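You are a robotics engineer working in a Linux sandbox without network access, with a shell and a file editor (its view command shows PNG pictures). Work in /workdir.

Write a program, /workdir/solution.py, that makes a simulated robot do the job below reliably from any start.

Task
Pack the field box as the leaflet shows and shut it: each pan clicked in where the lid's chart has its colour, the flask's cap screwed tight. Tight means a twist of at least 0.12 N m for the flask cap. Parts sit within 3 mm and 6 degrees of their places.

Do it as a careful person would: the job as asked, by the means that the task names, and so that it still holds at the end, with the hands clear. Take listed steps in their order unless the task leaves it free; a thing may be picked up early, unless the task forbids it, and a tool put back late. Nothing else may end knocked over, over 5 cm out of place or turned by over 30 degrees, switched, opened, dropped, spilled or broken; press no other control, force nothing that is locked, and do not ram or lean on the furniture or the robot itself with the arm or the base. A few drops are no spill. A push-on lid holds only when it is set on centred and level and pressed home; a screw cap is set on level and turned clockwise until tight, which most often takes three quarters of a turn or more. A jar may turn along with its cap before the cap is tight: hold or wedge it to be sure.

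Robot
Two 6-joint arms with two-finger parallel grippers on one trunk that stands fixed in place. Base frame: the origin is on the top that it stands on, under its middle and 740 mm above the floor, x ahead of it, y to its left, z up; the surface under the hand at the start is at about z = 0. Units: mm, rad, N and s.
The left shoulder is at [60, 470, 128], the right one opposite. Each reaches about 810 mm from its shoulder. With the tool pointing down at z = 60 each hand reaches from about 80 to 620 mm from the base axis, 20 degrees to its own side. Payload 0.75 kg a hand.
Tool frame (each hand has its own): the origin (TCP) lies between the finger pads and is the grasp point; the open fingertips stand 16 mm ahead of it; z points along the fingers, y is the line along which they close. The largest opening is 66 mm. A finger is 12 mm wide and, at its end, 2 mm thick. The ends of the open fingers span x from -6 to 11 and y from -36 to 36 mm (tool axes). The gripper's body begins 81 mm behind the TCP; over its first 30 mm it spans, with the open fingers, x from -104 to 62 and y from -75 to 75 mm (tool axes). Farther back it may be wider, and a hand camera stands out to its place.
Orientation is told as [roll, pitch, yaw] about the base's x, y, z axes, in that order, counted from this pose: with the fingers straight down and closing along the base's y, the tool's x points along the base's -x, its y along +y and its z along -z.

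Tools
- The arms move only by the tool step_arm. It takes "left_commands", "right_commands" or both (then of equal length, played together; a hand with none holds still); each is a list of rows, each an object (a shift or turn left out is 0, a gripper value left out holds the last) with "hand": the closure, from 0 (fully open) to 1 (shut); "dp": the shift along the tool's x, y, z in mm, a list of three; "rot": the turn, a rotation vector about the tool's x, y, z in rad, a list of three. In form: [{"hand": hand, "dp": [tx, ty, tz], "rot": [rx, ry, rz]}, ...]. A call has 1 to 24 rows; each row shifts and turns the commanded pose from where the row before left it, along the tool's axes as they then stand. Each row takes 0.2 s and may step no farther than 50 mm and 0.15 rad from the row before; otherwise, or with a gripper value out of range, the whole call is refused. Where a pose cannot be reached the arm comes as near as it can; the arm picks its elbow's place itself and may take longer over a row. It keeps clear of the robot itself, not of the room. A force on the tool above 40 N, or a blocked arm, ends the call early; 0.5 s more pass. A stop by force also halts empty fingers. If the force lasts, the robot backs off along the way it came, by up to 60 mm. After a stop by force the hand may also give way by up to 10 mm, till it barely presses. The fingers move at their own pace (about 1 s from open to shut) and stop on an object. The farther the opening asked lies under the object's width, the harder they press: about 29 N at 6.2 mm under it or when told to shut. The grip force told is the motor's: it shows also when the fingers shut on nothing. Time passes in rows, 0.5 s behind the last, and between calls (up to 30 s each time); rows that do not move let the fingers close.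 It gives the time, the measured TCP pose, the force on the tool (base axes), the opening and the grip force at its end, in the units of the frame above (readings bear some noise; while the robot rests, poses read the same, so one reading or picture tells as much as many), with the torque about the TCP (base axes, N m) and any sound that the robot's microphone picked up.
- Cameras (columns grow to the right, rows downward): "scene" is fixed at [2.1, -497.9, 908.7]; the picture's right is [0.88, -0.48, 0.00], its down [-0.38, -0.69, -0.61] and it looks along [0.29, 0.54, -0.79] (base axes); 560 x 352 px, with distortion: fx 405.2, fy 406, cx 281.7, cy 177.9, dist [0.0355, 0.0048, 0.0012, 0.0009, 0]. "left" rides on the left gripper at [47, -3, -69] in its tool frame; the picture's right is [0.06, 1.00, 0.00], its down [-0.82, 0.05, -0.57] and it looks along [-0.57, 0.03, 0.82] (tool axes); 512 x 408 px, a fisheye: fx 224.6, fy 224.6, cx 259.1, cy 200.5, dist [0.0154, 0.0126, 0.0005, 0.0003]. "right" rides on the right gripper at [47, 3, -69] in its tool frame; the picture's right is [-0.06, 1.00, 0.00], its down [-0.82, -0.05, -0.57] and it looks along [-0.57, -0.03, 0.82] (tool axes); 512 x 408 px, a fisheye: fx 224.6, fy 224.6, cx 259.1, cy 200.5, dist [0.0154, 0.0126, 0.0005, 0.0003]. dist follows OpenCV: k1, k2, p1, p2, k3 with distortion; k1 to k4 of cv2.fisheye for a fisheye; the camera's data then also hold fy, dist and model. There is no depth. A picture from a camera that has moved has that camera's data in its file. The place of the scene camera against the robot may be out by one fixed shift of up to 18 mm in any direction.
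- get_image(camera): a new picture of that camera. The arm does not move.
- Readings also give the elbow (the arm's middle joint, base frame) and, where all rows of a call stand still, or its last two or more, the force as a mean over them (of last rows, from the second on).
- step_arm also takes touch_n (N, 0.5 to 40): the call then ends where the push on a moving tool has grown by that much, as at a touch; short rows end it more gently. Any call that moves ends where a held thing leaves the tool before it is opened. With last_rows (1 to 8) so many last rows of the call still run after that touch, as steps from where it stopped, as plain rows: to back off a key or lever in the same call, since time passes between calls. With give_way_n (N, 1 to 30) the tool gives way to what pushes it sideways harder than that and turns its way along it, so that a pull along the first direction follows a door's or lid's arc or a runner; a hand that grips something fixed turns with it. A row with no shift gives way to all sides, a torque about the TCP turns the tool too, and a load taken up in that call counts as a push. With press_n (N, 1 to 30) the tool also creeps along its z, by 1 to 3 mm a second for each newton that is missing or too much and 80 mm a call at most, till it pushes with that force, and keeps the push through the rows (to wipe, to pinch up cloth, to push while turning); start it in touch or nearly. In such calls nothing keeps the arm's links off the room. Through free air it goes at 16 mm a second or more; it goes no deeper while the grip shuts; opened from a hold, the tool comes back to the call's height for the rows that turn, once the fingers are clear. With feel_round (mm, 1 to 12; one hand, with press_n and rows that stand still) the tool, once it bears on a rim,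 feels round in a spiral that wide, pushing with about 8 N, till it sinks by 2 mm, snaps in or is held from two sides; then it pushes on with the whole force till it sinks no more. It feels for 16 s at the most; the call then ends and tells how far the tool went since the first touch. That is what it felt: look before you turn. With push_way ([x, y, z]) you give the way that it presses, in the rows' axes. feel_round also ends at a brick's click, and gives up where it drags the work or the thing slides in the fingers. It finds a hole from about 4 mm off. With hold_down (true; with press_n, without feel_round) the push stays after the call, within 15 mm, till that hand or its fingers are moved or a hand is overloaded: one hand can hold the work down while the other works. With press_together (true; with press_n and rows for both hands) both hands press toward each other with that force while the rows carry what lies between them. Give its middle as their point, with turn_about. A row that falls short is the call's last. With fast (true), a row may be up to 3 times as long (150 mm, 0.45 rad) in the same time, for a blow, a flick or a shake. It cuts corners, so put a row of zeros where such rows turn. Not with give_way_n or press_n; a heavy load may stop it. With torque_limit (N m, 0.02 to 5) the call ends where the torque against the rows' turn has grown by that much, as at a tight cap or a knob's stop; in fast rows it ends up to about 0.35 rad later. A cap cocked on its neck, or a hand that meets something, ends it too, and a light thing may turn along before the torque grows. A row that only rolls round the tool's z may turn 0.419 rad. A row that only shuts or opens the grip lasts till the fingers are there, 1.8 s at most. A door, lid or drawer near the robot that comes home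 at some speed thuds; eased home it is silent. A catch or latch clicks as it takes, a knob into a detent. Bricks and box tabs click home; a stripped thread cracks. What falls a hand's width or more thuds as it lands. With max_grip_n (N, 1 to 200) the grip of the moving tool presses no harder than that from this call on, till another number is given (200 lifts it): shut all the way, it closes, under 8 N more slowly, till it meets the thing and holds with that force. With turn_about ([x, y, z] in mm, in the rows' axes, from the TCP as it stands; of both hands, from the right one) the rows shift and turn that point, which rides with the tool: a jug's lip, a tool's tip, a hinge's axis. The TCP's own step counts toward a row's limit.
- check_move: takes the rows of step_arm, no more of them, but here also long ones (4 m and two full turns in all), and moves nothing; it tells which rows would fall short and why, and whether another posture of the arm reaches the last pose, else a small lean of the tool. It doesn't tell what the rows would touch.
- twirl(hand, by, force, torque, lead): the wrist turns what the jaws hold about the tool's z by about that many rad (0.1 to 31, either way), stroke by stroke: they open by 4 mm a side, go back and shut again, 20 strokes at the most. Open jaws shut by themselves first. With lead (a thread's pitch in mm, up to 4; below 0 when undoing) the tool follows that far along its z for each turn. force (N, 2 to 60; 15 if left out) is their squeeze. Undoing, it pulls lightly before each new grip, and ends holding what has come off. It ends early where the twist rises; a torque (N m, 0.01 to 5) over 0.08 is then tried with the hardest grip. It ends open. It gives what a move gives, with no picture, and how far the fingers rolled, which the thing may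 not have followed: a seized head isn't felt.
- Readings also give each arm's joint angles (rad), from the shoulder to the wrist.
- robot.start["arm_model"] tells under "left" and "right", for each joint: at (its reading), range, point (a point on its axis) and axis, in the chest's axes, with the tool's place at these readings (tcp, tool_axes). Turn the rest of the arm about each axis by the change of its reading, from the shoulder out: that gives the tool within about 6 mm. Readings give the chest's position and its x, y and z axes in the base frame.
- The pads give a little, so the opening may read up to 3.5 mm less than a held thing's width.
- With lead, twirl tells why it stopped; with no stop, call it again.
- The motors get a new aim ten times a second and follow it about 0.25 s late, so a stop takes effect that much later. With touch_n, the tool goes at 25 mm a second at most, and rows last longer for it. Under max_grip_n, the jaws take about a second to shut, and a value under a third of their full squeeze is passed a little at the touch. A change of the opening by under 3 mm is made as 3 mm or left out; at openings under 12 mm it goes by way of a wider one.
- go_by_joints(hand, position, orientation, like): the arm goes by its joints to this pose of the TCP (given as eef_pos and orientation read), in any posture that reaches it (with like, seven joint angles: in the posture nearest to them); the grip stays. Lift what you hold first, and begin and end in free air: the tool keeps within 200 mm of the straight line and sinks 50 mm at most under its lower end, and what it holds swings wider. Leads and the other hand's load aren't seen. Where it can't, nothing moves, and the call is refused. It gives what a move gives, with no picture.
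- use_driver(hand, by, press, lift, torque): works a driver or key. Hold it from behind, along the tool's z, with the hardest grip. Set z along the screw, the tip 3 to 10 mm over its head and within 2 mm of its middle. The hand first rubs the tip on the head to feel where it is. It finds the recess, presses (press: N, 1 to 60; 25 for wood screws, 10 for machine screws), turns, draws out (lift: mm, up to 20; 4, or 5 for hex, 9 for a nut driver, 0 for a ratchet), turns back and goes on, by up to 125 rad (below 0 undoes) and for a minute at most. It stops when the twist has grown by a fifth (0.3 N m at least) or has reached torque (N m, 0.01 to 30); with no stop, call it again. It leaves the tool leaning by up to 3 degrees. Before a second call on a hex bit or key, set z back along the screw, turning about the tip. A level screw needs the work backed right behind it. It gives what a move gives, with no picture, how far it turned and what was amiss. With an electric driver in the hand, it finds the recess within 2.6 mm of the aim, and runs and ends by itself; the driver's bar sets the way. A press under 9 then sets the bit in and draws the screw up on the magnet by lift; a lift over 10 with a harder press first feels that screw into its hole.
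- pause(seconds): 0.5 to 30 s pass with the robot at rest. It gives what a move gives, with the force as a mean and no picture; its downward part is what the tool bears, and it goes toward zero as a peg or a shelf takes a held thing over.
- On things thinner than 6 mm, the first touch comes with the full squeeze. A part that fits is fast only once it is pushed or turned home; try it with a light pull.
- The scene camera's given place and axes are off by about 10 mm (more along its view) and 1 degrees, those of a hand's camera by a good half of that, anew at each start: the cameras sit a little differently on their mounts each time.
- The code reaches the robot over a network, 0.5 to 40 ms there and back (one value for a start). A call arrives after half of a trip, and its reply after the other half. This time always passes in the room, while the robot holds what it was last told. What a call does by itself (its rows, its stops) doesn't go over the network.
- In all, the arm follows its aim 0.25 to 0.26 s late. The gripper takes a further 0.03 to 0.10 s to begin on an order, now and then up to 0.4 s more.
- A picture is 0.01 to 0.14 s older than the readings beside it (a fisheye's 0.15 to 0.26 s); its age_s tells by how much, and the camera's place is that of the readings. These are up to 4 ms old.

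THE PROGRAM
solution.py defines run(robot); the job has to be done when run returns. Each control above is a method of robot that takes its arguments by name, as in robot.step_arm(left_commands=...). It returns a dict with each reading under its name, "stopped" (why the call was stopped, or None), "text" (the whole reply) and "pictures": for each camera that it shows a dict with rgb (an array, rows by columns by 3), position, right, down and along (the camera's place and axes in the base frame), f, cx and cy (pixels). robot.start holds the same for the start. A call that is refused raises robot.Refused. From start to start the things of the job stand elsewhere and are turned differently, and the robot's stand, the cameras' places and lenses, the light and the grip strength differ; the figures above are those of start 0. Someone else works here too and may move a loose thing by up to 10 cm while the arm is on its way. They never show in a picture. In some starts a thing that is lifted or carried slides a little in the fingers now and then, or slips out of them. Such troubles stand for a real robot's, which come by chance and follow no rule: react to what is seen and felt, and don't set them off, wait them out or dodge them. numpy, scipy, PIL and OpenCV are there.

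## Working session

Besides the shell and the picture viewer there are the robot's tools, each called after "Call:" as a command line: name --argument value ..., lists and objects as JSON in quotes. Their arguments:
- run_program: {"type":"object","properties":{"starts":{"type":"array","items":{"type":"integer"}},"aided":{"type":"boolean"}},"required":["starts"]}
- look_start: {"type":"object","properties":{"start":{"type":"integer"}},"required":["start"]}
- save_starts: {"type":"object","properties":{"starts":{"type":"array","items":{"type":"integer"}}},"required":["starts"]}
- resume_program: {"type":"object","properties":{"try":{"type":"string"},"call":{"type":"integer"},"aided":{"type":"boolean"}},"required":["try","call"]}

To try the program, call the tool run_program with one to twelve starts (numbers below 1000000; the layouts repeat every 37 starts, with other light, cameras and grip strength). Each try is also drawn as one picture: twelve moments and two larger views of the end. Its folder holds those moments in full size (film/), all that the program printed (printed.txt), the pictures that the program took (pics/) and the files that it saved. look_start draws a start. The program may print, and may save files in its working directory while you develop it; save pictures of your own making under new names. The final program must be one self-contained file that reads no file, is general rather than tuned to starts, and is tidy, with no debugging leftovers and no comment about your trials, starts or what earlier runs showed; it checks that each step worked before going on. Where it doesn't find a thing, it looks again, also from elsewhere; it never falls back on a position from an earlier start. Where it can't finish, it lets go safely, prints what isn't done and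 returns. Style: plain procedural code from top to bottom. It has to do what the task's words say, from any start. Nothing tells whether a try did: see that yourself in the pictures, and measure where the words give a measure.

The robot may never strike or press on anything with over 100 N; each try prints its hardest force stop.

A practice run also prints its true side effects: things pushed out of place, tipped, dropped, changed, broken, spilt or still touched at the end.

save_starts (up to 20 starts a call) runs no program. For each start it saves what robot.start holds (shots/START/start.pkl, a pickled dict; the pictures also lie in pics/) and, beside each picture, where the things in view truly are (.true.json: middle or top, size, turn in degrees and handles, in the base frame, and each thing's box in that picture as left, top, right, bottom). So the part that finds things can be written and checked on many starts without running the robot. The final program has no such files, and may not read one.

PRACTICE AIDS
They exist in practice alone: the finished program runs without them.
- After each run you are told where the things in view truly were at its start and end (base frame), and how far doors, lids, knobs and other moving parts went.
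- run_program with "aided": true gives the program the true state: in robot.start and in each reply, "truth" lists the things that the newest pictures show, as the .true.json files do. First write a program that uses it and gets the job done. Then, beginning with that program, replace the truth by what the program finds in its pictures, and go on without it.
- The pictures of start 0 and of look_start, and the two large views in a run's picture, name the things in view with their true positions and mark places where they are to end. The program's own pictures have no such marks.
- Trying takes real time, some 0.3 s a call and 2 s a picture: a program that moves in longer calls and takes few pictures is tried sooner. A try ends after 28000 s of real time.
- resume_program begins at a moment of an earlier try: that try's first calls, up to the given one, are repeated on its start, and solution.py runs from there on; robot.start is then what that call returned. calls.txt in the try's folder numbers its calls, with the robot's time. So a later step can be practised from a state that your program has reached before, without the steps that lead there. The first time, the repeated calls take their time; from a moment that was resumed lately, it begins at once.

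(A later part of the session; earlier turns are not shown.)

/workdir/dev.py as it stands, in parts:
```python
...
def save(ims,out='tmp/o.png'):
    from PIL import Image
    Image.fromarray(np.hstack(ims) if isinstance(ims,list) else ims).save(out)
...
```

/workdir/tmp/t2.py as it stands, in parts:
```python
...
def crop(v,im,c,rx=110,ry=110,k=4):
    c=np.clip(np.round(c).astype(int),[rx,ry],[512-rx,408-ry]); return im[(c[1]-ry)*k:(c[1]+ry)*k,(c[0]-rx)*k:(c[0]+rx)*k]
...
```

View /workdir/tmp/ends59.png

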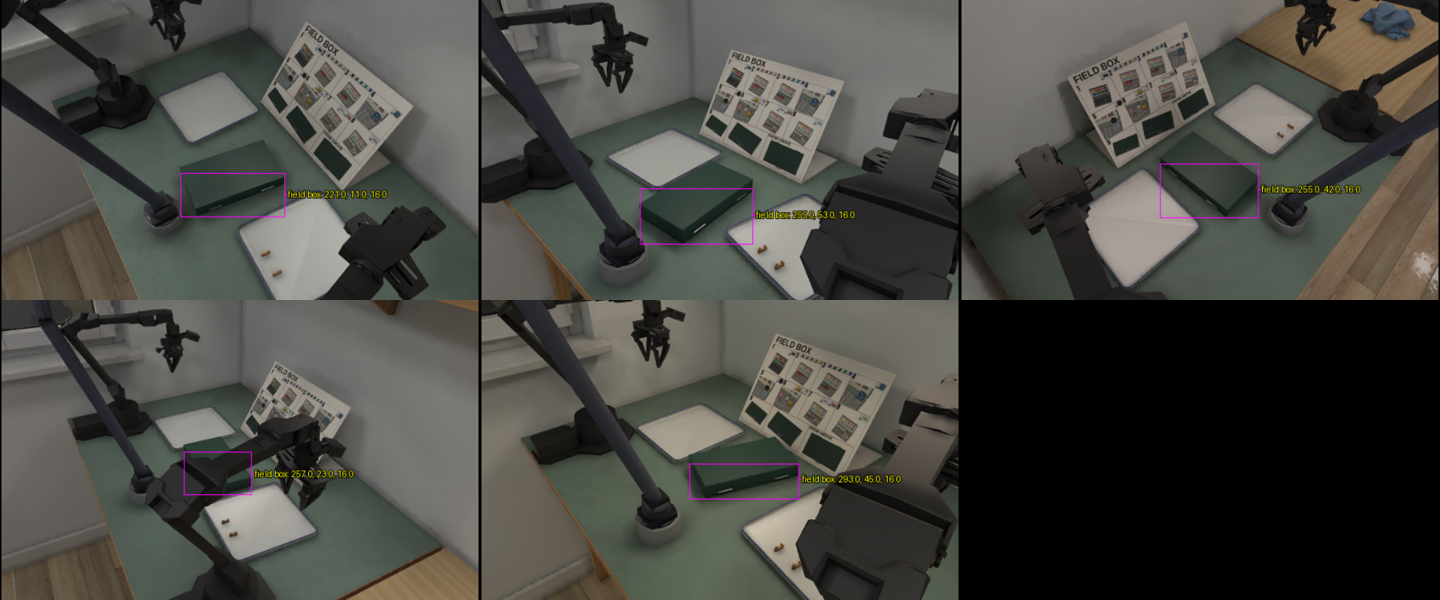

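View /workdir/tmp/last59.png

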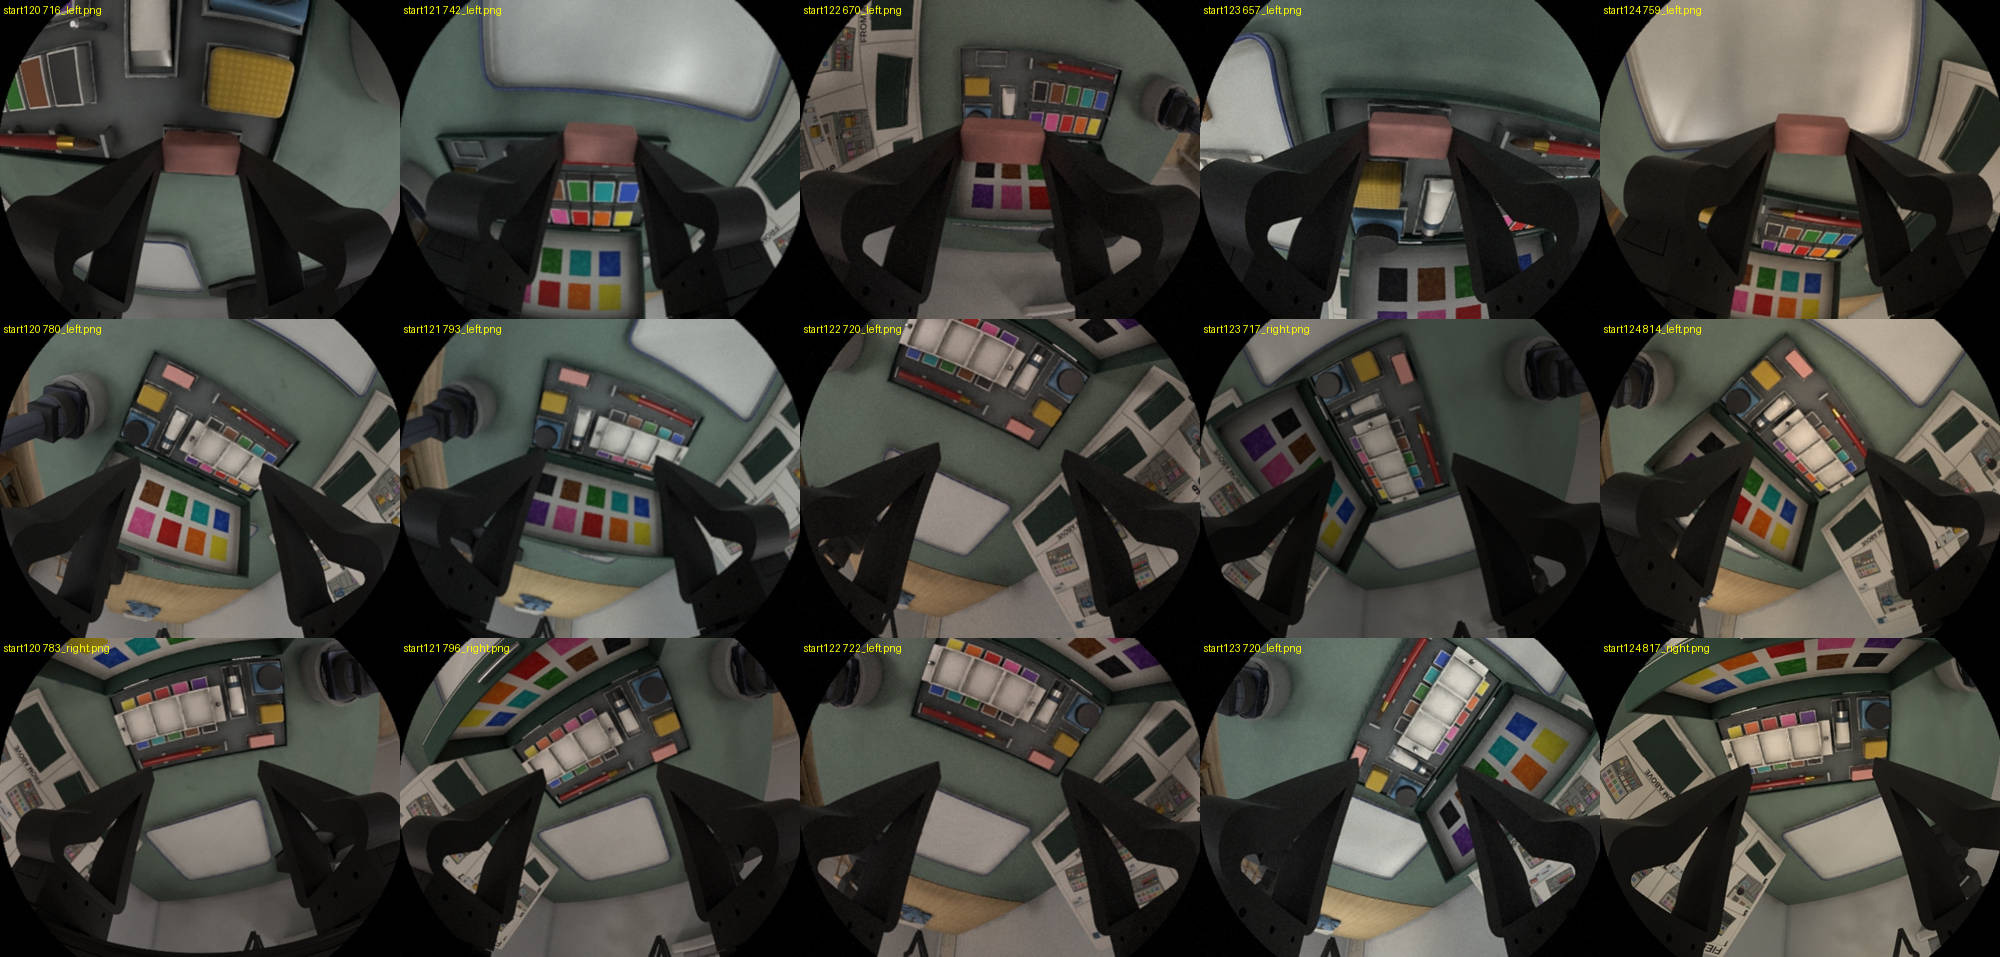

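```bash
cd /workdir; md5sum solution.py final_058.py runs/05[89]_*/solution.py | cut -c1-8 | sort | uniq -c; ls runs/059_start123/film; ls runs/059_start120/pics/*.png | tail -14; python3 - <<'EOF'
import glob
from PIL import Image, ImageDraw
o=Image.new('RGB',(1600,1300))
fs=sorted(glob.glob('runs/059_start123/film/*'))
im=Image.open('runs/059_start123/film.png').convert('RGB').crop((100,680,420,880)).resize((960,600),Image.LANCZOS); o.paste(im,(0,0))
im=Image.open('runs/059_start123/film.png').convert('RGB').crop((640,600,1280,1000)); o.paste(im,(960,0))
fs=sorted(glob.glob('runs/059_start120/pics/*.png'))[-11:-3]
for i,f in enumerate(fs):
    m=Image.open(f).convert('RGB').resize((400,319)); ImageDraw.Draw(m).text((4,4),f.split('/')[-1],fill=(255,255,0)); o.paste(m,(400*(i%4),640+320*(i//4)))
o.save('tmp/check59.png')
EOF
```

```text
     12 b777ee6f
00_0s.png
01_66s.png
02_90s.png
03_131s.png
04_164s.png
05_234s.png
06_289s.png
07_397s.png
08_499s.png
09_683s.png
10_812s.png
11_945s.png
runs/059_start120/pics/714_left.png
runs/059_start120/pics/716_left.png
runs/059_start120/pics/726_left.png
runs/059_start120/pics/731_left.png
runs/059_start120/pics/735_right.png
runs/059_start120/pics/747_right.png
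runs/059_start120/pics/750_right.png
runs/059_start120/pics/757_right.png
runs/059_start120/pics/759_right.png
runs/059_start120/pics/764_right.png
runs/059_start120/pics/769_right.png
runs/059_start120/pics/774_right.png
runs/059_start120/pics/780_left.png
runs/059_start120/pics/783_right.png
```

View /workdir/tmp/check59.png

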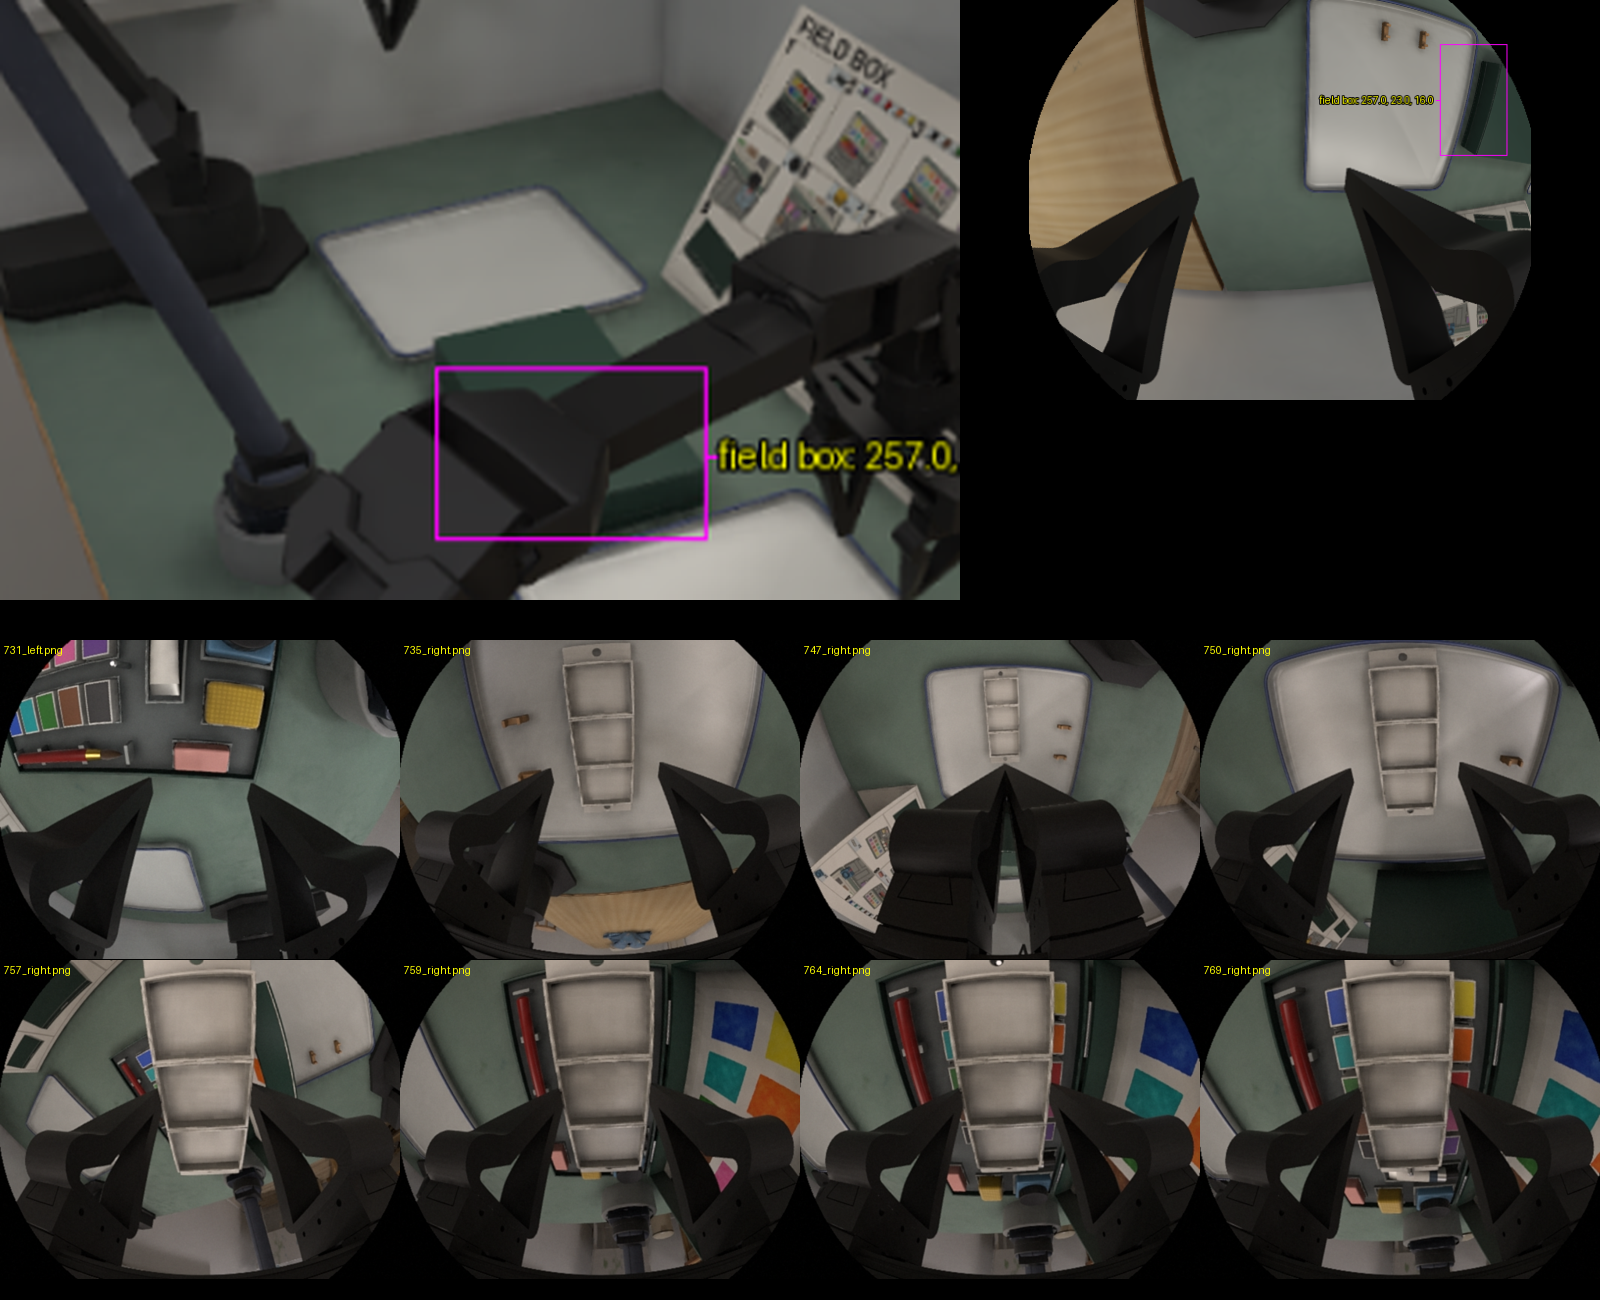

